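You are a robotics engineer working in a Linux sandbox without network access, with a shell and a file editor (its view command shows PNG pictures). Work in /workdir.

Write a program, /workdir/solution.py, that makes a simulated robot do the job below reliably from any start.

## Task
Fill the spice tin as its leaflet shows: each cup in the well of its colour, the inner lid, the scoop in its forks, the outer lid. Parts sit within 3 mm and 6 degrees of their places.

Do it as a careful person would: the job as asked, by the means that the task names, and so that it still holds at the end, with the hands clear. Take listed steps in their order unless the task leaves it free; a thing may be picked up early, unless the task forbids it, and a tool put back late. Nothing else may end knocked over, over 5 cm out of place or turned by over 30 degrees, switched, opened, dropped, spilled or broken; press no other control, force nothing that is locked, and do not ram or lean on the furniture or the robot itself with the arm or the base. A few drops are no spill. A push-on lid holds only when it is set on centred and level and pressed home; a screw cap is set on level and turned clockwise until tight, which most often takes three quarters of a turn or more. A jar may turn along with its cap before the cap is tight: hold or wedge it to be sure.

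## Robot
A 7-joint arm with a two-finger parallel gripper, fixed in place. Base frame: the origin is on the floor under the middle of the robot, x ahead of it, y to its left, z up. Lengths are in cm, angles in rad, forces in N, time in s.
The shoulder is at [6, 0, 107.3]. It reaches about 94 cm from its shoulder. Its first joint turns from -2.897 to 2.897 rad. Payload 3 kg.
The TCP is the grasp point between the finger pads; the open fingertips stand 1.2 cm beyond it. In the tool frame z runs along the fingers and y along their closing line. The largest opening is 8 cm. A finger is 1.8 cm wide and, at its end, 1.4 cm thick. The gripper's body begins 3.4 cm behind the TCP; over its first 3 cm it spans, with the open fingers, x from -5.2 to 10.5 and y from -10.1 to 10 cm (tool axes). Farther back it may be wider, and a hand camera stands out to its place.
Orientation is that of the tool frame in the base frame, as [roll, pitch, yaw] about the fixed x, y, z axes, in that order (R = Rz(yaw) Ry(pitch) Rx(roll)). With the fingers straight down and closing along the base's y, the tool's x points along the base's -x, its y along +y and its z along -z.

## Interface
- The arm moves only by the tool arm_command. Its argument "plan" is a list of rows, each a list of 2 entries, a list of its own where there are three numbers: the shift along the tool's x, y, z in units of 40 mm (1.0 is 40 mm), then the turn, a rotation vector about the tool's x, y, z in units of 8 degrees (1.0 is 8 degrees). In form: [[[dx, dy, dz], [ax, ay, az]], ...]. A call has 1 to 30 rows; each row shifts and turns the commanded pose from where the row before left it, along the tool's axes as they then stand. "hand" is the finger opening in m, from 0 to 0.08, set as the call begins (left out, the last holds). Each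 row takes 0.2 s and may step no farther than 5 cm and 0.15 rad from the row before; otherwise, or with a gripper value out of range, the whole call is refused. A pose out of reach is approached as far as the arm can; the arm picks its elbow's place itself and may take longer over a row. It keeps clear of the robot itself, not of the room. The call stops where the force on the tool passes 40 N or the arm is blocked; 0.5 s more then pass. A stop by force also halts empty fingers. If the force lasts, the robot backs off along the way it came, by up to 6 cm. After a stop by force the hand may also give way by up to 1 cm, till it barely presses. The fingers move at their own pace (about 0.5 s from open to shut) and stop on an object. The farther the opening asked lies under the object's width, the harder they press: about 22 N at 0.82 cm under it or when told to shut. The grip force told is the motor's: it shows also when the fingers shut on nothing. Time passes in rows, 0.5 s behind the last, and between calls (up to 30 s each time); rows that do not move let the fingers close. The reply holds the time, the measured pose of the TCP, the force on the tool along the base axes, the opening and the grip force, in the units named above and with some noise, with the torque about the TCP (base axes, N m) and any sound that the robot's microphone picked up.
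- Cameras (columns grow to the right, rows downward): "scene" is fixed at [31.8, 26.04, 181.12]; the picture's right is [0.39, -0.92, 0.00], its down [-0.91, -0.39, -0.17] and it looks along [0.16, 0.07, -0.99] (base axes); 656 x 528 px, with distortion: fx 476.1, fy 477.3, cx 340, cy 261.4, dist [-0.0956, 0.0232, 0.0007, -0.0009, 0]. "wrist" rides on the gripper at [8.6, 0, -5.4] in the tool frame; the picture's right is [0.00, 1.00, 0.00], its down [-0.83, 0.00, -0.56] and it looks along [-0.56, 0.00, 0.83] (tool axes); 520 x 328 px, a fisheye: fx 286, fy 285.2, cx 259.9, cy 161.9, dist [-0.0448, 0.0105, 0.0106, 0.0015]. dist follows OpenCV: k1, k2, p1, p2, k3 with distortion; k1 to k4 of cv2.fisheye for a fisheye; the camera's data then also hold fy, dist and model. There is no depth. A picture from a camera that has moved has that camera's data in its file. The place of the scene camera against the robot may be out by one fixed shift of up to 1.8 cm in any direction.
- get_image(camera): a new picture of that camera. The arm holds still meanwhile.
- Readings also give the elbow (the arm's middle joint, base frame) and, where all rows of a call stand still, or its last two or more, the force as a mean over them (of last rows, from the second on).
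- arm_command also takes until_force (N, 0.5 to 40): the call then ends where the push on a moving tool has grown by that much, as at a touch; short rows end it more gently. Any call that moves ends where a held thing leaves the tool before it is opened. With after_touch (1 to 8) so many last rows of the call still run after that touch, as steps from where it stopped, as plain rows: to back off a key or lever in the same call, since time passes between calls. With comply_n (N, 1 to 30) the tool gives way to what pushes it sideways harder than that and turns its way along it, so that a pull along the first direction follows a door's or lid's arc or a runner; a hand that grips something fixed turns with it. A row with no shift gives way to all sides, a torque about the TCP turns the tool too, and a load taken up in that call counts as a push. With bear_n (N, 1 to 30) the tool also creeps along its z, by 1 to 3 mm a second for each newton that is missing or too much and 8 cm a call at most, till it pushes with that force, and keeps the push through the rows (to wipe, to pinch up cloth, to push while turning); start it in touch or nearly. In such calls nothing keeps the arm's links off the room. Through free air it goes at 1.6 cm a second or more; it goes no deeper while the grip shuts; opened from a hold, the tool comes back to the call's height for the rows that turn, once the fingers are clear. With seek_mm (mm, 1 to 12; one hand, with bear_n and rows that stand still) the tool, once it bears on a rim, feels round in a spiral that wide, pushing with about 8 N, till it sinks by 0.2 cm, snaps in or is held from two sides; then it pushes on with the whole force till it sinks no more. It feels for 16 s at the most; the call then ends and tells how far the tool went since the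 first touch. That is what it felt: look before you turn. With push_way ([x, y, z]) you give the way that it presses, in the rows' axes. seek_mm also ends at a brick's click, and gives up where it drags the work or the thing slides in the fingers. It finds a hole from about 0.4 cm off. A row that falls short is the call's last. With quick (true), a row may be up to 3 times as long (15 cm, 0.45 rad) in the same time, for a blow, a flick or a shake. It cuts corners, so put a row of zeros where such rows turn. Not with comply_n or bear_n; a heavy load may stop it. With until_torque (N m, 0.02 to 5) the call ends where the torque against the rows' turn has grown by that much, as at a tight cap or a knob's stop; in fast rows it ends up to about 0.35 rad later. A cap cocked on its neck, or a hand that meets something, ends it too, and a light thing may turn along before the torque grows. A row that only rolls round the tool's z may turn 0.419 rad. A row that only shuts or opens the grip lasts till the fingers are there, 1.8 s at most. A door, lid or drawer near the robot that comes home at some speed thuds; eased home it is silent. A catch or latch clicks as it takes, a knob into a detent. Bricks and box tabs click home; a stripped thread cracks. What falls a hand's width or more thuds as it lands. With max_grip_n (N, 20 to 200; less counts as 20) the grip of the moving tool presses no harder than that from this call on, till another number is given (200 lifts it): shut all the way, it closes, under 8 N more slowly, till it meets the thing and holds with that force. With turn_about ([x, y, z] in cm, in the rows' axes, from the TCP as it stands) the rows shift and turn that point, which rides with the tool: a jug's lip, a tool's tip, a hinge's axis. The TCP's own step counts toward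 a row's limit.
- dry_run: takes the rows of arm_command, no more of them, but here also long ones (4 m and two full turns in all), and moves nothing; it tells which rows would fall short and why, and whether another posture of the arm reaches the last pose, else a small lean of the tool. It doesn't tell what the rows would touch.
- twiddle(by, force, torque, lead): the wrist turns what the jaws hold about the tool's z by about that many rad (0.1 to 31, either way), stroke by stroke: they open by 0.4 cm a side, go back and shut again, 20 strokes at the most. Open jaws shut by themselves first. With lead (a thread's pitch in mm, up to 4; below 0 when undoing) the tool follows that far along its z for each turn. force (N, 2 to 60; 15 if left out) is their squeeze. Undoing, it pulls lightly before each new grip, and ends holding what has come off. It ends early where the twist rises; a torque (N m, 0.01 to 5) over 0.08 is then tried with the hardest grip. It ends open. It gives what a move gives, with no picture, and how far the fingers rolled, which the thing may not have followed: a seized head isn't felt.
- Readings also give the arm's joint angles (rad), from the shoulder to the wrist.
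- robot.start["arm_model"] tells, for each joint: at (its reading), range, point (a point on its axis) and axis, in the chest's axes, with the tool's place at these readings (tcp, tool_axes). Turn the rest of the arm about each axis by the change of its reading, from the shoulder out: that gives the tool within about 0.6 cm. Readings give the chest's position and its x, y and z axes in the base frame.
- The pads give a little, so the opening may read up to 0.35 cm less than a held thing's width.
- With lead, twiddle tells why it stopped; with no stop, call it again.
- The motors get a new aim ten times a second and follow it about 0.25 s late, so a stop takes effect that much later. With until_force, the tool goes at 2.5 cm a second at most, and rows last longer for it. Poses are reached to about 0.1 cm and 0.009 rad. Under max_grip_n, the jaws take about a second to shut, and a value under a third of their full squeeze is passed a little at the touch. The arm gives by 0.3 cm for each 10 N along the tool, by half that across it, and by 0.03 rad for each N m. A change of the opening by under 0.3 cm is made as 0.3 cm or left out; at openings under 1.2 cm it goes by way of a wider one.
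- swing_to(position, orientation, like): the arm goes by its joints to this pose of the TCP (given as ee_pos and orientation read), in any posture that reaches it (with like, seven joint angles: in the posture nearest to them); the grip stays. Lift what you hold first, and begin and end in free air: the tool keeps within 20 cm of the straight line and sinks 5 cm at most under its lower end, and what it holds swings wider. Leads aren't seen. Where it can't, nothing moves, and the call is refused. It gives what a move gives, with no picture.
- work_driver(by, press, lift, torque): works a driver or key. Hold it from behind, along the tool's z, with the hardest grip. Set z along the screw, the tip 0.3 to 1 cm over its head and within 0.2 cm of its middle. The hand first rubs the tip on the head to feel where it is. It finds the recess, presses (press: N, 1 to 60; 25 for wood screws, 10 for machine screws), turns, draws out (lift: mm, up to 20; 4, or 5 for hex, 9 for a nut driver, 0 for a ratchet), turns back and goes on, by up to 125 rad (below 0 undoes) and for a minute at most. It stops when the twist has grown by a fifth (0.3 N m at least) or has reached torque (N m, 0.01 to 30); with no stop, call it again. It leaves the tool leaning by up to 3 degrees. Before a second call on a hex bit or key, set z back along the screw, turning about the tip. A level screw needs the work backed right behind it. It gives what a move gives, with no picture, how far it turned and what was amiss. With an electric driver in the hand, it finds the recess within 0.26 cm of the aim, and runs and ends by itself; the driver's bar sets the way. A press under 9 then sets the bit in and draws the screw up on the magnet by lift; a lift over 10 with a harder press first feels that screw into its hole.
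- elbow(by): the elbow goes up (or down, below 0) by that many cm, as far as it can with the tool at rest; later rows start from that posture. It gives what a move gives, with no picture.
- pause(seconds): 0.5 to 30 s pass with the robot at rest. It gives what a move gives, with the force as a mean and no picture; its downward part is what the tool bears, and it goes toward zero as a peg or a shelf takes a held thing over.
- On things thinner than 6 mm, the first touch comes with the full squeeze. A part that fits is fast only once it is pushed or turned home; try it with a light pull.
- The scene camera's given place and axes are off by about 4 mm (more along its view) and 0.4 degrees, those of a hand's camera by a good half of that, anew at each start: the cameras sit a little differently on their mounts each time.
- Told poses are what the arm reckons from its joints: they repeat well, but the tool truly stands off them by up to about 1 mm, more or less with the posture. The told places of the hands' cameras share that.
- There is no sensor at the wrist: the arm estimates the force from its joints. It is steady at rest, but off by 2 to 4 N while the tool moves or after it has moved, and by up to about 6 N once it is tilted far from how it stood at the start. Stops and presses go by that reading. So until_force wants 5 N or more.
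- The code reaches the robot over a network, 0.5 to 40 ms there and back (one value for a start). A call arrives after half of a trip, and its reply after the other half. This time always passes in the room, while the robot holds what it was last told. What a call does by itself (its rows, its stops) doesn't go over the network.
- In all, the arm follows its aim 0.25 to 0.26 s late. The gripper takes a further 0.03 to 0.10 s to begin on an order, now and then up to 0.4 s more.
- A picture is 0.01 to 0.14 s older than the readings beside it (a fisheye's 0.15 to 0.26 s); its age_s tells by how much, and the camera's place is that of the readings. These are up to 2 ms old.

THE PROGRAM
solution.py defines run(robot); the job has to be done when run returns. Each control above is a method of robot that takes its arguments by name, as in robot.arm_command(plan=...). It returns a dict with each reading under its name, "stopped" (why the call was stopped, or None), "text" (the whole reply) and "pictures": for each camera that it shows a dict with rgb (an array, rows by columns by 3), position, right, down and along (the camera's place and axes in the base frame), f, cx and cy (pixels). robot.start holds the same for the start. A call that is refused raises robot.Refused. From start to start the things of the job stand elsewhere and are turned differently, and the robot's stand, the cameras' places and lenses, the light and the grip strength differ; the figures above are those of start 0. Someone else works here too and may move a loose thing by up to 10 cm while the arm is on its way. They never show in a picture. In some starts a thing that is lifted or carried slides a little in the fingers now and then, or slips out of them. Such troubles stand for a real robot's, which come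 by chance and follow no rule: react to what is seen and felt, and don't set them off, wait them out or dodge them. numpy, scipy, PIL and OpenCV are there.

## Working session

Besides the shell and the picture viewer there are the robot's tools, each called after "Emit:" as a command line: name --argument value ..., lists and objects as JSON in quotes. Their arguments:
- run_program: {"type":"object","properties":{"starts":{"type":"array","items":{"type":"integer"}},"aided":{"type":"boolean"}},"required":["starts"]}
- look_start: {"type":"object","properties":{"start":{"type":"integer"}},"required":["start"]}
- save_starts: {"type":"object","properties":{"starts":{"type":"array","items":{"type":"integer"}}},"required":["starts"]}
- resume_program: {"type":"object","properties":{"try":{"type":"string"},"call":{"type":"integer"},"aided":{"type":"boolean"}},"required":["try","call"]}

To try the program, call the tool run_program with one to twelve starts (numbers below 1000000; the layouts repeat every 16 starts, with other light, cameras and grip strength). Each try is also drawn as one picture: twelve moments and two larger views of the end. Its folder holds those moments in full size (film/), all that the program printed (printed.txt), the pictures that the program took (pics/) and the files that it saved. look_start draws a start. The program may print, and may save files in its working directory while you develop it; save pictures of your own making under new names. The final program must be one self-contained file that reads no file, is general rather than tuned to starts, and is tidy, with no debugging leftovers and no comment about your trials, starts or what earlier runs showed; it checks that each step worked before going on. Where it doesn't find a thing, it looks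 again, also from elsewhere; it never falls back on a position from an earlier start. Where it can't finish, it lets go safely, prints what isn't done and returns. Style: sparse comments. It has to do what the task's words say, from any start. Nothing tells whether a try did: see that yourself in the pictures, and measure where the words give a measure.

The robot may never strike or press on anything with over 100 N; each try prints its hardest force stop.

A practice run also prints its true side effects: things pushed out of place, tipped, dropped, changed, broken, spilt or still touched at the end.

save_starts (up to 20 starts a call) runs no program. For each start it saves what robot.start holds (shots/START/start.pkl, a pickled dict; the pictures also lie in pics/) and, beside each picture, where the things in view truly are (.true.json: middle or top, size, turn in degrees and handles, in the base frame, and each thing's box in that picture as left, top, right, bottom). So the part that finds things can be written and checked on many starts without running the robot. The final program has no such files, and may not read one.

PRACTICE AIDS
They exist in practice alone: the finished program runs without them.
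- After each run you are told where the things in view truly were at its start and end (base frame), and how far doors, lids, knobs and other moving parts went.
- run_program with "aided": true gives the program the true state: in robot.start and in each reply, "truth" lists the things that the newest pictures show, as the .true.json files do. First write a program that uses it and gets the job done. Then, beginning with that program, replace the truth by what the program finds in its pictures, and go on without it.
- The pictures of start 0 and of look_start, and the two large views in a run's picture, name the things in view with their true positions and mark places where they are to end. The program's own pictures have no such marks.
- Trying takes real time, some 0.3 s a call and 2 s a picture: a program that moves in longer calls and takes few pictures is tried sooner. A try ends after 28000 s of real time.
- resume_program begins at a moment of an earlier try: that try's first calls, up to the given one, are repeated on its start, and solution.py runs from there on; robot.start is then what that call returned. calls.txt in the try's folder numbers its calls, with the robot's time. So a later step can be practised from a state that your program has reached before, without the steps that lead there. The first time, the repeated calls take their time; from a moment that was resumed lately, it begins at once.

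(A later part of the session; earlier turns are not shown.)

```bash
cd /workdir && cat dev/p6*.py
```

```text
# ---------------------------------------------------------------- the job

SEATS = {**{name: well @ shift(z=CUP_HEIGHT) for name, well in WELLS.items()},
         "inner lid": shift(z=4.25), "scoop": shift(2.19, FORKS_Y, 1.57), "outer lid": shift(z=3.65)}
SWEEP = [(40, 36, 112, 12), (13, 36, 112, 12), (-13, 36, 112, 12), (-40, 36, 112, 12),
         (-30, 52, 110, 25), (0, 52, 110, 25), (30, 52, 110, 25)]
CLEAR_HEIGHT = 89.0

# hold: the part's pose in the tool's axes; source: where it was taken from
Load = namedtuple("Load", "name hold source")


class Job:
    def __init__(self, robot):
        self.robot, self.arm = robot, Arm(robot)
        self.mount = np.zeros(6)
        self.places = {}
        self.seated = {}
        self.flat_spots = []
        self.views = []
        self.surveys = 0
        self.load = None

    def shape(self, name):
        return tin(self.seated) if name == "tin" else SHAPES[name]

    def tin_pose(self):
        pose = self.places["tin"][0]
        return shift(*pose[:2, 3], COUNTER) @ turn(yaw_of(pose) * Z)

    def target(self, name):
        base = self.tin_pose() @ self.seated["inner lid"] if name == "scoop" else self.tin_pose()
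        return base @ SEATS[name]

    def obstacles(self, name):
        return [drum for other, poses in self.places.items() if poses and other != name
                for drum in placed(poses[0], self.shape(other).drums)]

    def room_at(self, name, pose):
        return min(apart(drum.pose, pose) - drum.radius for drum in self.obstacles(name))

    # ------------------------------------------------------------ looking

    def look(self):
        picture = self.robot.get_image(camera="wrist")["pictures"]["wrist"]
        return View(picture, self.mount, placed(self.arm.pose, finger_drums(self.arm.gap)))

    def look_at(self, pose, twist, distance, pitch=28):
        self.arm.move(view_pose(pose[:3, 3], twist * DEG, pitch * DEG, distance))
        return self.look()

    def survey(self):
        """Sweeps over the counter where the scene camera points, and notes likely places of what is left to do."""
        scene = self.robot.start["pictures"]["scene"]
        aimed = scene["position"] + scene["along"] * (BOARD - scene["position"][2]) / scene["along"][2]
        aside = (0, 12, -12)[self.surveys % 3]
        self.surveys += 1
        views = []
        for way, radius, height, pitch in SWEEP:
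            heading = bearing(aimed) + (way + aside) * DEG
            eye = apply(shift(*SHOULDER[:2]) @ turn(heading * Z), [radius, 0, height])
            self.arm.move(tool_pose(eye, heading, pitch * DEG - CAMERA_PITCH) @ shift(*-CAMERA_PLACE))
            views.append(self.look())
        for name in ["tin", *SHAPES]:
            if name not in self.seated:
                shape = self.shape(name)
                self.places[name] = in_range(spot(shape, views, [shape.level]))[:3] or self.places.get(name, [])

    def inspect(self, name, guess):
        """Looks closely from two sides, and follows the part if it has moved; None if it is not about."""
        shape = self.shape(name)
        levels = [shape.level] + [guess[2, 3]] * int(abs(guess[2, 3] - shape.level) > 1)
        for _ in range(3):
            middle = guess @ shift(z=shape.rise)
            self.views = [self.look_at(middle, twist, 16 + max(shape.radii) * 0.8) for twist in (-35, 35)]
            poses = (confirm(shape, pose, self.views) for pose in spot(shape, self.views, levels)[:2])
            pose = next((pose for pose in poses if pose is not None), None)
            if pose is not None and apart(pose, guess) < 4:
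                return pose
            poses = in_range([pose] if pose is not None else spot(shape, [self.look_at(middle, 0, 32, 20)], levels))
            if not poses:
                return None
            guess = poses[0]
        return None

    def inspect_fallen(self, name, guess):
        """Looks for a toppled cup from three sides, first from afar; None if it is not about."""
        for distance in (32, 20, 20):
            middle = shift(*guess[:2, 3], BOARD + CUP_RADIUS)
            self.views = [self.look_at(middle, twist, distance, 42) for twist in (-75, 0, 75)]
            poses = [pose for pose in in_range(spot_fallen(SHAPES[name], self.views))
                     if self.room_at(name, pose @ shift(z=-CUP_HEIGHT / 2)) > 1]
            if not poses:
                return None
            pose = confirm(SHAPES[name], poses[0], self.views) if distance < 32 else None
            if pose is not None:
                return pose
            guess = poses[0]
        return None

    def locate(self, name):
        last_seen = self.places[name][:1] if name in CUPS else []
        for attempt in range(3):
            if attempt:
                self.survey()
            for search, guess in [*product([self.inspect], self.places[name]), *product([self.inspect_fallen], last_seen)]:
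                pose = search(name, guess)
                if pose is not None:
                    self.places[name] = [pose]
                    return pose
        raise Lost(f"the {name} was not found")

    def calibrate(self):
        """Learns how the camera sits on the hand from views all round the tin."""
        shape = self.shape("tin")
        for _ in range(3):
            if self.places["tin"]:
                guess = self.tin_pose()
                views = [self.look_at(guess @ shift(z=2.4), *view) for view in [(-80, 21), (10, 25, 15), (100, 21)]]
                pose, _ = fit(shape, guess, views, (1, 1, 0.05, 0.002, 0.002, 0.1),
                              reaches=(10, 8, 6, 4, 3, 2, 1.5, 1.5), calibrate=True)
                if confirm(shape, pose, views) is not None:
                    self.mount, self.places["tin"] = views[0].mount, [pose]
                    return
            self.survey()
        raise Lost("the tin was not found")

    def refit_tin(self, views):
        """Brings the tin's pose up to date; false if it is not about where it was."""
        pose, score = fit(self.shape("tin"), self.tin_pose(), views, (0.3, 0.3, 0.05, 0.003, 0.003, 0.02))
        if score > 0.42:
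            self.places["tin"] = [pose]
        return score > 0.42

    def look_in_hand(self):
        """Measures how the part sits in the fingers; gives the view, with the part as a blocker."""
        self.check_grip()
        name, hold, _ = self.load
        view, play = self.look(), np.array(GRIPS[name].play)
        pose, score = polish(SHAPES[name], self.arm.pose @ hold, [view], play, play * (play > 0.045))
        if score > 0.3:
            self.load = self.load._replace(hold=inverse(self.arm.pose) @ pose)
        view.blockers += placed(self.arm.pose @ self.load.hold, SHAPES[name].drums)
        return view

    def follow_tin(self):
        """Checks the tin while a part is held over it; false if it has moved."""
        if self.refit_tin([self.look_in_hand()]):
            return True
        self.arm.move(shift(z=8) @ self.arm.aim)
        view, shape = self.look_in_hand(), self.shape("tin")
        if self.refit_tin([view]):
            return True
        poses = spot(shape, [view], [shape.level])
        pose = confirm(shape, poses[0], [view]) if poses else None
        if pose is None:
            self.start_over()
        self.places["tin"] = [pose]
        return False

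    def peek_past_lid(self):
        """The inner lid hides what is under it, so the tin is checked from beside."""
        (name, hold, source), view, shape, last = self.load, self.look_in_hand(), self.shape("tin"), self.tin_pose()
        way = bearing(last[:3, 3])
        side = np.copysign(14, wrap(bearing(source[:3, 3]) - way))
        beside = shift(*last[:2, 3], CLEAR_HEIGHT - 2) @ turn(way * Z) @ shift(y=side)

        def worth(tool):
            shown = len(view.outline(shape, self.arm.pose @ inverse(tool) @ last)[0])
            return reachable(tool, spare=1) * shown / (1 + abs(twist_of(tool)) / 20)

        self.carry(max(beside @ spins(GRIPS[name]) @ inverse(hold), key=worth) @ hold)
        if not self.refit_tin([self.look_in_hand()]) or apart(self.tin_pose(), last) > 0.4:
            self.start_over()

    def start_over(self):
        self.set_down(self.load.source)
        self.locate("tin")
        raise Trouble("the tin had moved")

    # ------------------------------------------------------------ handling

    def take(self, name, pose, tool):
        grip, shape, grasp = GRIPS[name], SHAPES[name], inverse(pose) @ tool
        up = pose[:3, 2] if tilt_of(pose) < TOPPLED else Z
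        self.arm.move(shift(z=7) @ tool)
        self.arm.fingers(grip.opening)
        self.arm.move(shift(*3.5 * up) @ tool)
        pose, score = fit(shape, pose, [self.look()], (0.15, 0.15, 0.05, 0.01, 0.01, min(0.02, shape.spread[5])))
        if score < 0.35:
            raise Trouble(f"the {name} has moved")
        tool, hold = pose @ grasp, inverse(grasp)
        self.arm.move(shift(*3 * up) @ tool)
        if self.arm.feel(tool, 8) and self.arm.miss(tool) > 0.3:
            raise Trouble(f"the way down to the {name} is blocked")
        self.arm.settle(tool)
        hold[[0, 2], 3] = (inverse(self.arm.pose) @ pose)[[0, 2], 3]
        self.arm.fingers(0)
        self.load = Load(name, hold, pose)
        self.look_in_hand()
        if name in CUPS and tilt_of(pose) < 3 * DEG:
            self.flat_spots.append(shift(*pose[:2, 3], underside(name, pose)))

    def holding(self):
        """Whether a part is in the fingers; one that has left them is to be sought below them."""
        if self.load and self.arm.gap < 0.5 * GRIPS[self.load.name].width:
            name, hold, _ = self.load
            self.places[name], self.load = [shift(*(self.arm.pose @ hold)[:2, 3], SHAPES[name].level)], None
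        return self.load is not None

    def check_grip(self):
        if not self.holding():
            raise Trouble("the fingers are empty")

    def carry(self, seat):
        """Takes the held part to over the seat, no higher than it takes to clear what is on the way."""
        name, hold, _ = self.load
        start, radius = self.arm.aim @ hold, max(SHAPES[name].radii)
        route = np.linspace(start[:2, 3], seat[:2, 3], 12)
        tops = [apply(drum.pose, drum.height * Z)[2] for drum in self.obstacles(name)
                if np.linalg.norm(route - drum.pose[:2, 3], axis=1).min() < drum.radius + radius + 7]
        height = max(tops + [COUNTER + 4.8]) + 1.2 + 0.15 * radius
        for part, pace in [(start, 1.5), (seat, 2.5)]:
            self.arm.move(shift(z=max(height - underside(name, part), 0)) @ part @ inverse(hold), pace)
            self.check_grip()

    def line_up(self):
        """Brings the held part just over its place; gives the pose that it is to end in."""
        name = self.load.name
        for _ in range(3):
            target = self.target(name)
            way = inverse(target) @ plan_seat(name, self.load.hold, [target], self.obstacles(name))
            self.carry(target @ way)
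            if name == "inner lid" or self.follow_tin():
                seat = self.target(name) @ way
                self.arm.move(shift(z=GRIPS[name].depth + 1.2) @ seat @ inverse(self.load.hold))
                self.look_in_hand()
                return seat
        raise Trouble("the tin keeps moving")

    def lower(self, seat):
        """Lowers the part till it bears; gives how high over the seat it stands."""
        tool, depth = seat @ inverse(self.load.hold), GRIPS[self.load.name].depth
        self.arm.settle(shift(z=depth + 0.6) @ tool)
        for force in (6, 9):
            touched = self.arm.feel(self.arm.at_height(tool[2, 3] - 1), force, stride=0.15)
            self.check_grip()
            height = self.arm.pose[2, 3] - tool[2, 3]
            if height < 0.25:
                break
        return height if touched else -np.inf

    def let_go(self):
        name, hold, _ = self.load
        self.arm.fingers(GRIPS[name].release)
        self.places[name], self.load = [self.arm.pose @ hold], None
        self.stand_off()

    def stand_off(self):
        self.arm.feel(shift(z=2.5) @ self.arm.aim, 10)
        self.arm.move(self.arm.at_height(max(self.arm.aim[2, 3], CLEAR_HEIGHT)))
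        self.arm.fingers(8)

    def set_down(self, seat):
        self.carry(seat)
        self.look_in_hand()
        self.lower(seat)
        self.let_go()

    def deliver(self, name, pose, whim):
        grasp = plan_grasp(name, pose, [self.target(name)], self.obstacles(name), whim)
        if grasp is None:
            raise Trouble(f"there is no way to grip the {name}")
        self.take(name, *grasp)
        if name == "inner lid":
            self.peek_past_lid()
        for nudge in [(0, 0), (0, 0), (0, 0.12), (0, -0.12), (0.12, 0), (-0.12, 0)]:
            height = self.lower(self.line_up() @ shift(*nudge))
            if height < -0.6:
                break
            if height < GRIPS[name].proud:
                if name == "outer lid":
                    self.arm.feel(shift(z=-2) @ self.arm.aim, 25, stride=0.15)
                return self.let_go()
        raise Trouble(f"the {name} does not go into its place")

    def tip_up(self, name, pose, whim):
        """Turns a toppled cup so far that it drops onto its side or foot; if it is hemmed in, moves it first."""
        if name not in CUPS:
            raise Lost(f"the {name} has fallen over")
        here = shift(*apply(pose, -CUP_HEIGHT / 2 * Z)[:2], underside(name, pose))
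        spots = sorted([here, *self.flat_spots], key=lambda spot: (self.room_at(name, spot) < 3.5, apart(spot, here)))
        drums, tilt = self.obstacles(name), tilt_of(pose)
        for angle, spot in product((max(tilt - TIP, 0), tilt), spots[:4]):
            targets = tipped(name, spot, angle)
            grasp = None if angle == tilt and spot is here else plan_grasp(name, pose, targets, drums, whim)
            if grasp is not None:
                self.take(name, *grasp)
                return self.set_down(plan_seat(name, self.load.hold, targets, drums))
        raise Trouble(f"there is no way to grip the toppled {name}")

    def recover(self):
        """Leaves the hand empty and clear."""
        try:
            if self.holding():
                return self.set_down(self.load.source)
        except Trouble:
            if self.holding():
                self.arm.feel(self.arm.at_height(COUNTER + FINGERTIP), 6)
                return self.let_go()
        self.stand_off()

    # ------------------------------------------------------------ steps

    def in_place(self, name, pose):
        grip, shape = GRIPS[name], SHAPES[name]
        if "lid" not in name and apart(pose, self.target(name)) < 2:
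            for view in self.views:
                view.blockers += placed(pose, shape.drums)
            self.refit_tin(self.views)
        error = step_to(self.target(name), pose)
        level = tilt_of(pose) < min(0.23 / max(shape.radii), 6 * DEG)
        straight = abs(error[5]) < 2.5 * DEG or not grip.wrong_way
        return np.hypot(*error[:2]) < grip.slack and abs(error[2]) < 0.27 and level and straight

    def put(self, name):
        """Works on a part till it is seen to sit in its place."""
        for attempt in range(10):
            try:
                pose = self.locate(name)
                if self.in_place(name, pose):
                    self.seated[name] = SEATS[name] if name in CUPS else inverse(self.tin_pose()) @ levelled(pose)
                    del self.places[name]
                    return
                step = self.deliver if tilt_of(pose) < TOPPLED else self.tip_up
                step(name, squared(pose) if name in CUPS else pose, whim=0.3 * attempt)
            except Trouble as trouble:
                print(f"Another try at the {name}: {trouble}.")
                self.recover()
        raise Lost(f"the {name} could not be put in its place")

    def work(self):
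        self.arm.fingers(8)
        self.survey()
        self.calibrate()
        middle, *ring_cups = CUPS
        for name in [middle, *ring_cups[::2], *ring_cups[1::2], "inner lid", "scoop", "outer lid"]:
            self.put(name)


def run(robot):
    job = Job(robot)
    try:
        job.work()
    except (Trouble, Lost) as trouble:
        print(f"Stopped: {trouble}. Not done: {', '.join(name for name in SHAPES if name not in job.seated)}.")
    with suppress(Trouble):
        job.recover()
```

```bash
cd /workdir && cat dev/dbg_rec.py dev/build.sh dev/ed.py dev/drops.py dev/pv.py dev/hv.py; cat dev/show.py
```

```text
# ---------------------------------------------------------------- development recorder
import pickle as _pickle, time as _time
np.set_printoptions(precision=2, suppress=True, linewidth=220)
_ALIAS = {"tin": "round spice tin", "scoop": "wooden spice scoop"}


class _Rec:
    def __init__(self, robot):
        self._r = robot
        self.start = robot.start
        self.Refused = robot.Refused
        self.log = [("start", {}, robot.start)]
        self.truth = {t["name"]: t for t in robot.start.get("truth", [])}
        self.pics = 0
        self.notes = []

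    def __getattr__(self, name):
        f = getattr(self._r, name)
        def call(**kw):
            r = f(**kw)
            self.log.append((name, kw, r))
            self.pics += name == "get_image"
            for t in r.get("truth", []):
                self.truth[t["name"]] = t
            snd = [l for l in r.get("text", "").splitlines() if any(w in l for w in ("sound", "heard", "click", "thud", "stopped")) and "as much as was asked" not in l]
            if snd: _say("SOUND", snd)
            return r
        return call

    def save(self):
        _pickle.dump(self.log, open("log.pkl", "wb"))
        _pickle.dump(self.notes, open("notes.pkl", "wb"))


_R = None
_out = []
def _say(*a):
    _out.append(f"[{len(_R.log) - 1} p{_R.pics}] " + " ".join(str(x) for x in a))
def _err(name, pose):
    t = _R.truth.get(_ALIAS.get(name, name))
    if t is None or "size" not in t: return f"at {pose[:3, 3]} tilt {tilt_of(pose) / DEG:.1f}"
    c = apply(pose, [0, 0, -1.8] if name in CUPS else [-2.21, 0, 0] if name == "scoop" else [0, 0, t["size"][2] / 2])
    yaw = "" if name in CUPS or name == "outer lid" else f" dyaw {wrap(yaw_of(pose) - t['yaw'] * DEG) / DEG:.1f}"
    return f"true {t['centre']} err {c - t['centre']} tilt {tilt_of(pose) / DEG:.1f}/{t['tilt']}{yaw}"
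def _wrap(owner, name, report):
    f = owner[name] if isinstance(owner, dict) else getattr(owner, name)
    def g(*a, **k):
        try:
            r = f(*a, **k)
        except Trouble as e:
            _say("TROUBLE in", name, e)
            raise
        report(r, *a, **k)
        return r
    owner.__setitem__(name, g) if isinstance(owner, dict) else setattr(owner, name, g)
_last = {}
_wrap(globals(), "polish", lambda r, *a, **k: _last.update(before=_last.get("polish", 0), polish=r.score))
_wrap(globals(), "fit", lambda r, *a, **k: _last.update(fit=r.score))
def _hold(j):
    h = inverse(j.load.hold)
    return f"tool in part {h[:3, 3]} rot {step_to(FINGERS_DOWN, h)[3:] / DEG}"
_wrap(Job, "survey", lambda r, j: _say("survey", {n[:4]: len(p) for n, p in j.places.items()}))
_wrap(Job, "calibrate", lambda r, j: _say("mount", j.mount[:3], j.mount[3:] / DEG, _err("tin", j.places["tin"][0]), f"score {_last['polish']:.2f}"))
_wrap(Job, "inspect", lambda r, j, n, g: _R.notes.append(("inspect", _R.pics, n, g if r is None else r, j.mount)) or _say("inspect", n, "NONE" if r is None else _err(n, r), f"score {_last['before']:.2f}/{_last['polish']:.2f}" if n in CUPS else f"score {_last['polish']:.2f}"))
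_wrap(Job, "inspect_fallen", lambda r, j, n, g: _R.notes.append(("inspect", _R.pics, n, g if r is None else r, j.mount)) or _say("fallen", n, "NONE" if r is None else _err(n, r), f"score {_last['before']:.2f}/{_last['polish']:.2f}" if n in CUPS else f"score {_last['polish']:.2f}"))
_wrap(globals(), "plan_grasp", lambda r, n, *a: _say("  no grasp") if r is None else _say("  grasp", n, (inverse(r[0]) @ r[1])[:3, 3], f"lean {180 - tilt_of(r[1]) / DEG:.0f} twist {twist_of(r[1]) / DEG:.0f} stretch {stretch_of(r[1]):.1f}"))
_wrap(Job, "take", lambda r, j, n, *a, **k: None)
def _inhand(r, j):
    _R.notes.append(("hand", _R.pics, j.load.name, j.arm.pose @ j.load.hold, j.mount))
    _say("  hand", _hold(j), f"score {_last['polish']:.2f} gap {j.arm.gap:.2f}", _err(j.load.name, j.arm.pose @ j.load.hold))
_wrap(Job, "look_in_hand", _inhand)
def _tin(r, j, v):
    _R.notes.append(("tin", _R.pics, dict(j.seated), j.places["tin"][0], j.mount))
    _say("  tin", _err("tin", j.places["tin"][0]) if r else "NONE", f"score {_last['fit']:.2f}")
_wrap(Job, "refit_tin", _tin)
_wrap(Job, "lower", lambda r, j, s: _say("  lower", f"height {r:.2f} twist {twist_of(j.arm.pose) / DEG:.0f} stretch {stretch_of(j.arm.pose):.1f} off", ((j.arm.pose @ j.load.hold)[:2, 3] - s[:2, 3]), "F", _R.log[-1][2].get("ft_force")))
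_wrap(Job, "in_place", lambda r, j, n, p: apart(p, j.target(n)) < 3 and _say("  in place", r, step_to(j.target(n), p)[:3], step_to(j.target(n), p)[3:] / DEG))
_run = run


def run(robot):
    global _R
    _R = _Rec(robot)
    try:
        _run(_R)
    finally:
        _R.save()
        open("debug.txt", "w").write("\n".join(_out) + "\n")
        print("cpu", round(_time.process_time(), 1), "pics", _R.pics, "calls", len(_R.log))
#!/bin/bash
cd /workdir/dev
if [ "$1" = final ]; then cat p[0-9]_*.py > ../solution.py; else cat p[0-9]_*.py dbg_rec.py > ../solution.py; fi
python -m py_compile ../solution.py && wc -l ../solution.py
def sub(f,a,b):
    f='/workdir/dev/'+f
    s=open(f).read(); assert s.count(a)==1,(f,a,s.count(a)); open(f,'w').write(s.replace(a,b))
def cut(f,a,b,new):
    f='/workdir/dev/'+f
    s=open(f).read(); i=s.index(a); j=s.index(b,i+1) if b else len(s); open(f,'w').write(s[:i]+new+s[j:])
import pickle,sys,glob,numpy as np
np.set_printoptions(precision=1,suppress=True,linewidth=200)
for f in sorted(sum([glob.glob(f'/workdir/runs/{a}*/log.pkl') for a in sys.argv[1:]],[])):
    log=pickle.load(open(f,'rb')); truth={}; last=None; tclose=0
    for i,(n,kw,r) in enumerate(log):
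        prev=dict(truth)
        for t in r.get('truth',[]): truth[t['name']]=t
        if kw.get('hand')==0.0: tclose=r['time_s']; pclose=np.array(r['ee_pos']); gf=r['finger_force']
        if 'left the tool' in (r.get('stopped') or ''):
            name=min((k for k in prev if 'centre' in prev[k] and 'board' not in k and 'tin' not in k),key=lambda k:np.linalg.norm(np.array(prev[k]['centre'])-np.array(last['ee_pos'])))
            later=[t for _,_,q in log[i:i+9] for t in q.get('truth',[]) if t['name']==name]
            e=later[-1] if later else None
            print(f.split('/')[-2],i,name[:8],f"gf {gf:.0f} dt {r['time_s']-tclose:.1f} row {r['stopped'].split(':')[0][15:]}/{len(kw['plan'])} tcp rel {np.array(r['ee_pos'])-pclose}", 'landed',None if e is None else (np.array(e['centre'][:2])-np.array(r['ee_pos'][:2]),e['centre'][2],e['tilt']))
        if 'ee_pos' in r: last=r
import sys
from hv import *
# usage: pv.py run scale x0 y0 x1 y1 pics...
pics,notes=runviews(sys.argv[1]); sc=float(sys.argv[2]); x0,y0,x1,y1=map(int,sys.argv[3:7]); ims=[]
for a in sys.argv[7:]:
    p=int(a.rstrip('o')); s=pics[p]
    im=cv2.resize(np.clip(s['pic']['rgb'][...,::-1]*1.25,0,255).astype(np.uint8),None,fx=sc,fy=sc,interpolation=cv2.INTER_CUBIC)
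    if a.endswith('o'):
        for kind,q,name,pose,mount in notes:
            if q==p or (kind=='inspect' and q==p+1):
                v=mkview(s,mount); sh=tin(name) if kind=='tin' else tin({}) if name=='tin' else SHAPES[name]
                P,_=v.outline(sh,pose)
                for u in (v.project(P)+0.5)*sc-0.5: cv2.circle(im,tuple(np.round(u*16).astype(int)),16,(255,255,0) if kind=='tin' else (0,255,255),-1,cv2.LINE_AA,4)
    im=im[int(y0*sc):int(y1*sc),int(x0*sc):int(x1*sc)].copy(); cv2.putText(im,a,(3,14),0,0.5,(0,255,0)); ims.append(im)
cv2.imwrite('/tmp/m.png',mont(ims,max(1,min(len(ims),1600//ims[0].shape[1]))))
import sys
from lib import *
def runviews(run):
    log=pickle.load(open(f'/workdir/runs/{run}/log.pkl','rb'))
    out={}; last=log[0][2]; n=0
    for i,(name,kw,r) in enumerate(log):
        if name=='get_image':
            n+=1
            if 'wrist' in r['pictures']: out[n]=dict(i=i,pic=r['pictures']['wrist'],arm=last,truth={t['name']:t for t in r.get('truth',[])})
        elif 'ee_pos' in r: last=r
    return out, pickle.load(open(f'/workdir/runs/{run}/notes.pkl','rb'))
if __name__=='__main__':
    pics,notes=runviews(sys.argv[1])
    want=[int(a) for a in sys.argv[2:]]
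    ims=[]
    for kind,p,name,pose,mount in notes:
        if p in want:
            v=mkview(pics[p],mount)
            ims.append(draw(v,SHAPES[name],pose,scale=3,pad=60))
    mont(ims,'/tmp/m.png') if False else None
    H=max(i.shape[0] for i in ims)
    ims=[np.pad(i,((0,H-i.shape[0]),(0,4),(0,0))) for i in ims]
    rows=[np.hstack(ims[k:k+3]) for k in range(0,len(ims),3)]
    W=max(r.shape[1] for r in rows)
    cv2.imwrite('/tmp/m.png',np.vstack([np.pad(r,((0,4),(0,W-r.shape[1]),(0,0))) for r in rows]))
import pickle,sys,numpy as np
np.set_printoptions(precision=2,suppress=True,linewidth=200)
run=sys.argv[1]; a=int(sys.argv[2]); b=int(sys.argv[3])
log=pickle.load(open(f'/workdir/runs/{run}/log.pkl','rb'))
names=sys.argv[4:] 
for i in range(a,min(b+1,len(log))):
    n,kw,r=log[i]
    k={x:(len(v) if x=='plan' else v) for x,v in kw.items()}
    if 'time_s' not in r:
        s=f"{i} {n}"
    else: s=f"{i} t{r['time_s']:.1f} {n[:7]} {k} pos {np.array(r['ee_pos'])} F {np.array(r['ft_force'])} gap {r['finger_gap']} gf {r['finger_force']} {r['stopped'] or ''}"
    for t in r.get('truth',[]):
        if any(t['name'].startswith(x) for x in names): s+=f"\n      {t['name']} {t.get('centre')} tilt {t.get('tilt')} yaw {t.get('yaw')}"
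    print(s)
```

Emit:
run_program --starts '[6,15,0,3]' --aided true

```text
start 6: the program ran to its end; ended at 632 s after 344 calls; force stops 0; side effects: none; picture: runs/015_start6/film.png
truly, at the start (base frame, cm): round spice tin middle [49.6, 39.2, 76.4], turned 63.0 degrees; turmeric cup middle [60.2, 23.9, 76.6], turned -48.0 degrees; chilli cup middle [29.2, 56.4, 76.6], turned -43.0 degrees; cardamom cup middle [71.9, 14.5, 76.6], turned 71.0 degrees; salt cup middle [26.3, 63.1, 76.6], turned 156.0 degrees; cumin cup middle [65.3, 18.1, 76.6], turned -48.0 degrees; mustard seed cup middle [14.8, 60.2, 75.8], turned 176.0 degrees; rose petal cup middle [70.8, 22.9, 76.6], turned -48.0 degrees; inner lid middle [42.8, 71.1, 76.0], turned -43.0 degrees; wooden spice scoop middle [35.2, 62.5, 75.9], turned -43.0 degrees; outer lid middle [88.6, 32.4, 77.6], turned 133.0 degrees; red tiffin tin middle [5.4, 76.4, 76.3], turned -45.0 degrees; tiffin lid middle [16.4, 72.7, 75.4], turned 135.0 degrees
truly, at the end (base frame, cm): round spice tin middle [49.6, 39.3, 76.4], turned 63.0 degrees; inner lid middle [49.6, 39.4, 79.4], turned 63.0 degrees; wooden spice scoop middle [53.8, 37.2, 79.8], turned 63.0 degrees; outer lid middle [49.6, 39.4, 80.5], turned -14.0 degrees; spice board middle [74.7, 26.4, 74.4], turned -48.0 degrees; spice board middle [37.7, 65.6, 74.7], turned -43.0 degrees
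Another try at the turmeric cup: the turmeric cup has moved.
cpu 48.5 pics 98 calls 345

start 15: the program ran to its end; ended at 1317 s after 821 calls; force stops 0; side effects: none; picture: runs/015_start15/film.png
truly, at the start (base frame, cm): round spice tin middle [50.6, 20.4, 76.4], turned 11.0 degrees; turmeric cup middle [52.1, -4.0, 76.6], turned -112.0 degrees; chilli cup middle [40.4, 44.4, 76.6], turned 104.0 degrees; cardamom cup middle [33.7, -1.2, 76.6], turned 74.0 degrees; salt cup middle [32.8, 55.4, 76.3], turned -31.0 degrees; cumin cup middle [31.8, -11.3, 76.2], turned 106.0 degrees; mustard seed cup middle [33.1, 37.2, 76.3], turned -68.0 degrees; rose petal cup middle [44.7, -15.7, 76.6], turned -113.0 degrees; inner lid middle [58.9, 45.6, 76.0], turned -90.0 degrees; wooden spice scoop middle [47.4, 45.3, 75.9], turned -90.0 degrees; outer lid middle [65.9, -13.6, 77.7], turned -1.0 degrees; spice board middle [51.4, 45.6, 74.7], turned -90.0 degrees
truly, at the end (base frame, cm): round spice tin middle [48.6, 19.4, 76.4], turned 9.0 degrees; turmeric cup middle [48.7, 19.4, 76.2], turned -88.0 degrees; chilli cup middle [54.4, 20.3, 76.2], turned 61.0 degrees; cardamom cup middle [50.8, 24.8, 76.2], turned 152.0 degrees; salt cup middle [45.1, 24.0, 76.2], turned -82.0 degrees; cumin cup middle [32.6, -11.4, 76.4], turned 103.0 degrees; mustard seed cup middle [46.5, 14.0, 76.2], turned 3.0 degrees; rose petal cup middle [44.7, -15.7, 76.6], turned -113.0 degrees; inner lid middle [58.9, 45.6, 76.0], turned -90.0 degrees; wooden spice scoop middle [47.4, 45.3, 75.9], turned -90.0 degrees; outer lid middle [65.9, -13.6, 77.7], turned -1.0 degrees; spice board middle [50.5, -10.0, 74.4], turned -90.0 degrees
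Another try at the cumin cup: the cumin cup does not go into its place.
Another try at the cumin cup: the cumin cup does not go into its place.
Another try at the cumin cup: the cumin cup does not go into its place.
Another try at the cumin cup: the cumin cup does not go into its place.
Another try at the cumin cup: the cumin cup does not go into its place.
Another try at the cumin cup: the cumin cup does not go into its place.
Another try at the cumin cup: there is no room to set the cumin cup down.
Another try at the cumin cup: there is no room to set the cumin cup down.
Another try at the cumin cup: the cumin cup does not go into its place.
Another try at the cumin cup: there is no room to set the cumin cup down.
Stopped: the cumin cup could not be put in its place. Not done: cumin cup, rose petal cup, inner lid, scoop, outer lid.
cpu 61.6 pics 194 calls 822

start 0: the program ran to its end; ended at 653 s after 366 calls; force stops 0; side effects: none; picture: runs/015_start0/film.png
truly, at the start (base frame, cm): round spice tin middle [53.0, 28.9, 76.4], turned 51.0 degrees; turmeric cup middle [55.9, 7.4, 76.6], turned 87.0 degrees; chilli cup middle [43.2, 41.5, 76.6], turned -26.0 degrees; cardamom cup middle [71.1, -7.4, 76.6], turned -116.0 degrees; salt cup middle [24.8, 52.4, 76.6], turned -107.0 degrees; cumin cup middle [59.6, 0.2, 76.3], turned 156.0 degrees; mustard seed cup middle [27.9, 42.5, 76.6], turned -57.0 degrees; rose petal cup middle [70.9, 7.3, 76.6], turned -45.0 degrees; inner lid middle [42.9, 67.6, 75.9], turned 25.0 degrees; wooden spice scoop middle [34.3, 49.5, 75.9], turned -44.0 degrees; outer lid middle [79.8, 16.2, 77.7], turned -45.0 degrees; tiffin lid middle [16.4, 58.5, 75.4], turned 135.0 degrees; red tiffin tin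 middle [5.4, 62.3, 76.3], turned -45.0 degrees
truly, at the end (base frame, cm): round spice tin middle [52.9, 29.2, 76.4], turned 52.0 degrees; inner lid middle [52.9, 29.2, 79.4], turned 52.0 degrees; wooden spice scoop middle [56.5, 26.3, 79.8], turned 52.0 degrees; outer lid middle [52.9, 29.2, 80.5], turned -24.0 degrees; spice board middle [74.6, 11.0, 74.4], turned -45.0 degrees; spice board middle [36.9, 52.6, 74.7], turned -44.0 degrees; spice tin leaflet middle [80.5, 54.4, 87.3], turned -39.0 degrees
Another try at the salt cup: the salt cup has moved.
cpu 49.5 pics 104 calls 367

start 3: the program ran to its end; ended at 632 s after 350 calls; force stops 0; side effects: none; picture: runs/015_start3/film.png
truly, at the start (base frame, cm): round spice tin middle [43.6, 48.7, 76.4], turned -134.0 degrees; turmeric cup middle [54.3, 31.4, 76.6], turned -127.0 degrees; chilli cup middle [15.0, 55.8, 76.6], turned -66.0 degrees; cardamom cup middle [55.9, 39.9, 76.3], turned 12.0 degrees; salt cup middle [19.3, 48.1, 76.6], turned -147.0 degrees; cumin cup middle [56.9, 12.0, 76.6], turned -83.0 degrees; mustard seed cup middle [27.3, 54.6, 76.6], turned -168.0 degrees; rose petal cup middle [47.8, 27.6, 76.6], turned 172.0 degrees; inner lid middle [30.3, 80.3, 76.0], turned 137.0 degrees; wooden spice scoop middle [22.0, 63.2, 75.9], turned -43.0 degrees; outer lid middle [72.9, 34.2, 77.7], turned -127.0 degrees; spice board middle [64.0, 28.6, 74.4], turned -45.0 degrees; spice board middle [24.6, 66.3, 74.7], turned -43.0 degrees
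truly, at the end (base frame, cm): round spice tin middle [43.7, 48.7, 76.4], turned -133.0 degrees; inner lid middle [43.8, 48.8, 79.4], turned -133.0 degrees; wooden spice scoop middle [40.4, 52.2, 79.8], turned -134.0 degrees; outer lid middle [43.8, 48.8, 80.5], turned -108.0 degrees; spice board middle [64.0, 28.6, 74.4], turned -45.0 degrees; spice board middle [24.6, 66.3, 74.7], turned -43.0 degrees; spice tin leaflet middle [66.5, 73.8, 87.3], turned -43.0 degrees
Another try at the mustard seed cup: a move was stopped (stopped in row 7: the held thing left the tool; the commanded pose is now the measured one).
cpu 49.3 pics 99 calls 351
```

```bash
cd /workdir && grep -n "cumin" runs/015_start15/debug.txt | head -5; awk '/inspect cumin/{c++} c>=1 && c<=2' runs/015_start15/debug.txt | cut -c1-200 | head -70
```

```text
53:[173 p52] inspect cumin cup true [31.8, -11.3, 76.2] err [ 0.05 -0.02 -0.  ] tilt 13.7/14 score 0.73/0.64
54:[173 p52]   grasp cumin cup [ 0.42  0.   -0.17] lean 30 twist 24 stretch 31.2
82:[250 p69] inspect cumin cup true [31.9, -11.3, 76.2] err [-0.02  0.05 -0.  ] tilt 14.3/14 score 0.75/0.66
83:[250 p69]   grasp cumin cup [ 0.61  0.   -0.07] lean 14 twist 23 stretch 25.4
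111:[324 p86] inspect cumin cup true [31.9, -11.3, 76.3] err [ 0.08 -0.02 -0.16] tilt 15.8/14 score 0.73/0.65
[173 p52] inspect cumin cup true [31.8, -11.3, 76.2] err [ 0.05 -0.02 -0.  ] tilt 13.7/14 score 0.73/0.64
[173 p52]   grasp cumin cup [ 0.42  0.   -0.17] lean 30 twist 24 stretch 31.2
[182 p54]   hand tool in part [ 0.38  0.02 -0.18] rot [-0.   43.63 -0.  ] score 0.78 gap 4.48 true [31.9, -11.3, 76.2] err [-0.06 -0.02  0.08] tilt 13.3/14
[186 p55]   hand tool in part [ 0.39 -0.01 -0.16] rot [ 0.01 45.32  0.01] score 0.75 gap 4.48 true [45.1, 19.3, 82.1] err [-0.06  0.11 -0.02] tilt 1.6/0
[186 p55]   tin true [50.8, 20.5, 76.4] err [-0.1   0.12 -0.05] tilt 0.1/0 dyaw 0.5 score 0.66
[188 p56]   hand tool in part [ 0.38 -0.01 -0.15] rot [ 0.01 45.77  0.  ] score 0.78 gap 4.48 true [45.1, 19.4, 78.5] err [-0.16  0.08 -0.03] tilt 0.7/1
[193 p56]   lower height 1.21 twist 150 stretch 29.3 off [ 0.07 -0.  ] F [3.0, 0.8, 0.9]
[196 p57]   hand tool in part [ 0.41  0.01 -0.1 ] rot [ 0.01 45.49  0.  ] score 0.75 gap 4.48 true [45.1, 19.3, 82.1] err [-0.08  0.1  -0.04] tilt 0.5/2
[196 p57]   tin true [50.8, 20.5, 76.4] err [-0.13  0.11 -0.05] tilt 0.1/0 dyaw 0.4 score 0.68
[198 p58]   hand tool in part [ 0.39 -0.02 -0.16] rot [ 0.02 44.9   0.01] score 0.78 gap 4.48 true [45.0, 19.4, 78.4] err [-0.07  0.07  0.03] tilt 0.8/1
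[201 p58]   lower height 1.16 twist 150 stretch 29.3 off [0.07 0.06] F [1.9, 1.5, 3.1]
[204 p59]   hand tool in part [ 0.42 -0.02 -0.13] rot [ 0.03 45.58  0.01] score 0.76 gap 4.48 true [45.0, 19.4, 82.2] err [-0.03  0.06 -0.1 ] tilt 0.8/1
[204 p59]   tin true [50.7, 20.5, 76.4] err [-0.07  0.06 -0.04] tilt 0.2/0 dyaw 1.1 score 0.68
[206 p60]   hand tool in part [ 0.4  -0.01 -0.15] rot [ 0.03 44.92  0.01] score 0.79 gap 4.48 true [45.0, 19.3, 78.4] err [-0.07  0.1   0.03] tilt 0.7/1
[209 p60]   lower height 1.33 twist 149 stretch 29.1 off [-0.04  0.01] F [-0.2, -0.1, 1.9]
[212 p61]   hand tool in part [ 0.4   0.   -0.14] rot [ 0.04 44.99  0.01] score 0.75 gap 4.48 true [45.0, 19.3, 82.1] err [-0.08  0.14  0.01] tilt 0.1/1
[212 p61]   tin true [50.6, 20.4, 76.4] err [-0.1   0.13 -0.04] tilt 0.2/0 dyaw 0.9 score 0.67
[214 p62]   hand tool in part [ 0.38 -0.   -0.17] rot [ 0.04 44.83  0.02] score 0.83 gap 4.48 true [44.9, 19.3, 78.4] err [-0.06  0.09  0.  ] tilt 0.2/1
[218 p62]   lower height 1.18 twist 149 stretch 29.2 off [-0.01  0.05] F [0.9, 0.8, 3.4]
[221 p63]   hand tool in part [ 0.4   0.01 -0.12] rot [ 0.04 45.41  0.02] score 0.76 gap 4.48 true [44.9, 19.4, 82.1] err [-0.05  0.04 -0.08] tilt 0.9/0
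[221 p63]   tin true [50.6, 20.4, 76.4] err [-0.11  0.13 -0.04] tilt 0.2/0 dyaw 0.8 score 0.66
[223 p64]   hand tool in part [ 0.41 -0.01 -0.15] rot [ 0.04 44.97  0.02] score 0.78 gap 4.48 true [44.8, 19.3, 78.4] err [-0.04  0.06  0.02] tilt 0.3/1
[226 p64]   lower height 1.33 twist 149 stretch 29.0 off [0.04 0.07] F [1.5, 0.8, 1.9]
[229 p65]   hand tool in part [ 0.39  0.   -0.14] rot [ 0.04 45.54  0.02] score 0.75 gap 4.48 true [44.9, 19.3, 82.1] err [-0.13  0.08 -0.02] tilt 0.7/1
[229 p65]   tin true [50.5, 20.4, 76.4] err [-0.1   0.07 -0.03] tilt 0.3/0 dyaw 0.7 score 0.66
[231 p66]   hand tool in part [ 0.39  0.   -0.16] rot [ 0.04 44.98  0.02] score 0.78 gap 4.48 true [44.7, 19.3, 78.4] err [-0.04  0.05  0.02] tilt 0.3/1
[234 p66]   lower height 1.15 twist 149 stretch 29.2 off [0.05 0.05] F [0.6, 0.1, 1.8]
[238 p67]   hand tool in part [ 0.42  0.01 -0.21] rot [ 0.04 42.96  0.02] score 0.81 gap 4.48 true [31.6, -11.3, 82.6] err [-0.05  0.05  0.01] tilt 11.7/13
[242 p67]   lower height 0.05 twist 23 stretch 30.7 off [-0.05  0.07] F [0.1, 1.8, 0.2]
[250 p69] inspect cumin cup true [31.9, -11.3, 76.2] err [-0.02  0.05 -0.  ] tilt 14.3/14 score 0.75/0.66
[250 p69]   grasp cumin cup [ 0.61  0.   -0.07] lean 14 twist 23 stretch 25.4
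[259 p71]   hand tool in part [ 0.68  0.04 -0.13] rot [ 0.   28.37  0.  ] score 0.67 gap 4.46 true [31.9, -11.3, 76.2] err [-0.09 -0.01  0.07] tilt 14.6/14
[263 p72]   hand tool in part [ 0.66  0.01 -0.08] rot [ 0.04 27.95  0.01] score 0.85 gap 4.46 true [44.8, 19.3, 82.1] err [-0.1   0.03 -0.03] tilt 0.3/0
[263 p72]   tin true [50.4, 20.3, 76.4] err [-0.03  0.16 -0.03] tilt 0.2/0 dyaw 0.6 score 0.65
[265 p73]   hand tool in part [ 0.65  0.03 -0.09] rot [ 0.06 27.75  0.02] score 0.84 gap 4.46 true [44.7, 19.4, 78.4] err [-0.04  0.07 -0.  ] tilt 0.4/0
[268 p73]   lower height 0.53 twist 164 stretch 29.3 off [0.03 0.01] F [1.7, 1.2, 0.1]
[271 p74]   hand tool in part [ 0.65  0.01 -0.1 ] rot [ 0.1  27.6   0.03] score 0.85 gap 4.46 true [44.7, 19.3, 82.2] err [-0.04  0.07 -0.05] tilt 0.2/0
[271 p74]   tin true [50.4, 20.3, 76.4] err [-0.04  0.14 -0.02] tilt 0.2/0 dyaw 0.6 score 0.66
[273 p75]   hand tool in part [ 0.66  0.01 -0.07] rot [ 0.1  27.55  0.03] score 0.83 gap 4.46 true [44.7, 19.3, 78.4] err [-0.04  0.07 -0.05] tilt 0.2/0
[276 p75]   lower height 0.53 twist 164 stretch 29.2 off [ 0.   -0.04] F [2.0, 1.8, 0.6]
[279 p76]   hand tool in part [ 0.65  0.03 -0.1 ] rot [ 0.08 27.66  0.02] score 0.86 gap 4.46 true [44.7, 19.3, 82.1] err [-0.04  0.12  0.02] tilt 0.4/1
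[279 p76]   tin true [50.4, 20.3, 76.4] err [-0.1   0.12 -0.02] tilt 0.2/0 dyaw 0.7 score 0.64
[281 p77]   hand tool in part [ 0.67  0.01 -0.09] rot [ 0.11 27.56  0.03] score 0.82 gap 4.46 true [44.7, 19.3, 78.5] err [-0.07  0.12 -0.07] tilt 0.3/1
[284 p77]   lower height 0.61 twist 164 stretch 29.2 off [-0.    0.01] F [1.6, 1.5, 0.9]
[287 p78]   hand tool in part [ 0.66  0.01 -0.08] rot [ 0.12 27.68  0.03] score 0.86 gap 4.46 true [44.6, 19.3, 82.1] err [-0.05  0.03  0.01] tilt 0.3/1
[287 p78]   tin true [50.4, 20.3, 76.4] err [-0.11  0.1  -0.02] tilt 0.1/0 dyaw 0.9 score 0.65
[289 p79]   hand tool in part [ 0.67  0.03 -0.11] rot [ 0.14 27.54  0.04] score 0.83 gap 4.46 true [44.6, 19.3, 78.5] err [-0.    0.08 -0.02] tilt 0.4/1
[292 p79]   lower height 0.57 twist 164 stretch 29.3 off [ 0.07 -0.03] F [2.1, -0.3, -0.3]
[295 p80]   hand tool in part [ 0.65  0.01 -0.06] rot [ 0.16 27.51  0.04] score 0.85 gap 4.46 true [44.6, 19.2, 82.2] err [-0.04  0.09 -0.09] tilt 0.4/0
[295 p80]   tin true [50.4, 20.3, 76.4] err [-0.12  0.09 -0.04] tilt 0.2/0 dyaw 0.8 score 0.65
[297 p81]   hand tool in part [ 0.68  0.02 -0.08] rot [ 0.17 27.41  0.04] score 0.83 gap 4.46 true [44.6, 19.2, 78.5] err [-0.01  0.13 -0.07] tilt 0.5/0
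[302 p81]   lower height 0.66 twist 164 stretch 29.0 off [0.06 0.03] F [1.4, 0.7, -0.1]
[305 p82]   hand tool in part [ 0.69  0.01 -0.09] rot [ 0.15 28.64  0.04] score 0.83 gap 4.46 true [44.6, 19.2, 82.2] err [-0.08  0.06 -0.07] tilt 1.2/1
[305 p82]   tin true [50.3, 20.3, 76.4] err [-0.04  0.08 -0.03] tilt 0.1/0 dyaw 0.9 score 0.65
[307 p83]   hand tool in part [ 0.69  0.02 -0.09] rot [ 0.12 28.62  0.03] score 0.80 gap 4.46 true [44.6, 19.3, 78.4] err [-0.08  0.04  0.02] tilt 0.1/0
[310 p83]   lower height 0.62 twist 164 stretch 29.1 off [-0.06 -0.02] F [1.9, 0.9, -0.3]
[314 p84]   hand tool in part [ 0.68  0.03 -0.15] rot [ 0.19 28.16  0.05] score 0.71 gap 4.45 true [31.9, -11.2, 82.5] err [-0.04  0.01  0.02] tilt 13.8/13
[316 p84]   lower height 0.07 twist 23 stretch 25.5 off [-0.01 -0.04] F [1.6, 0.3, 0.4]
```

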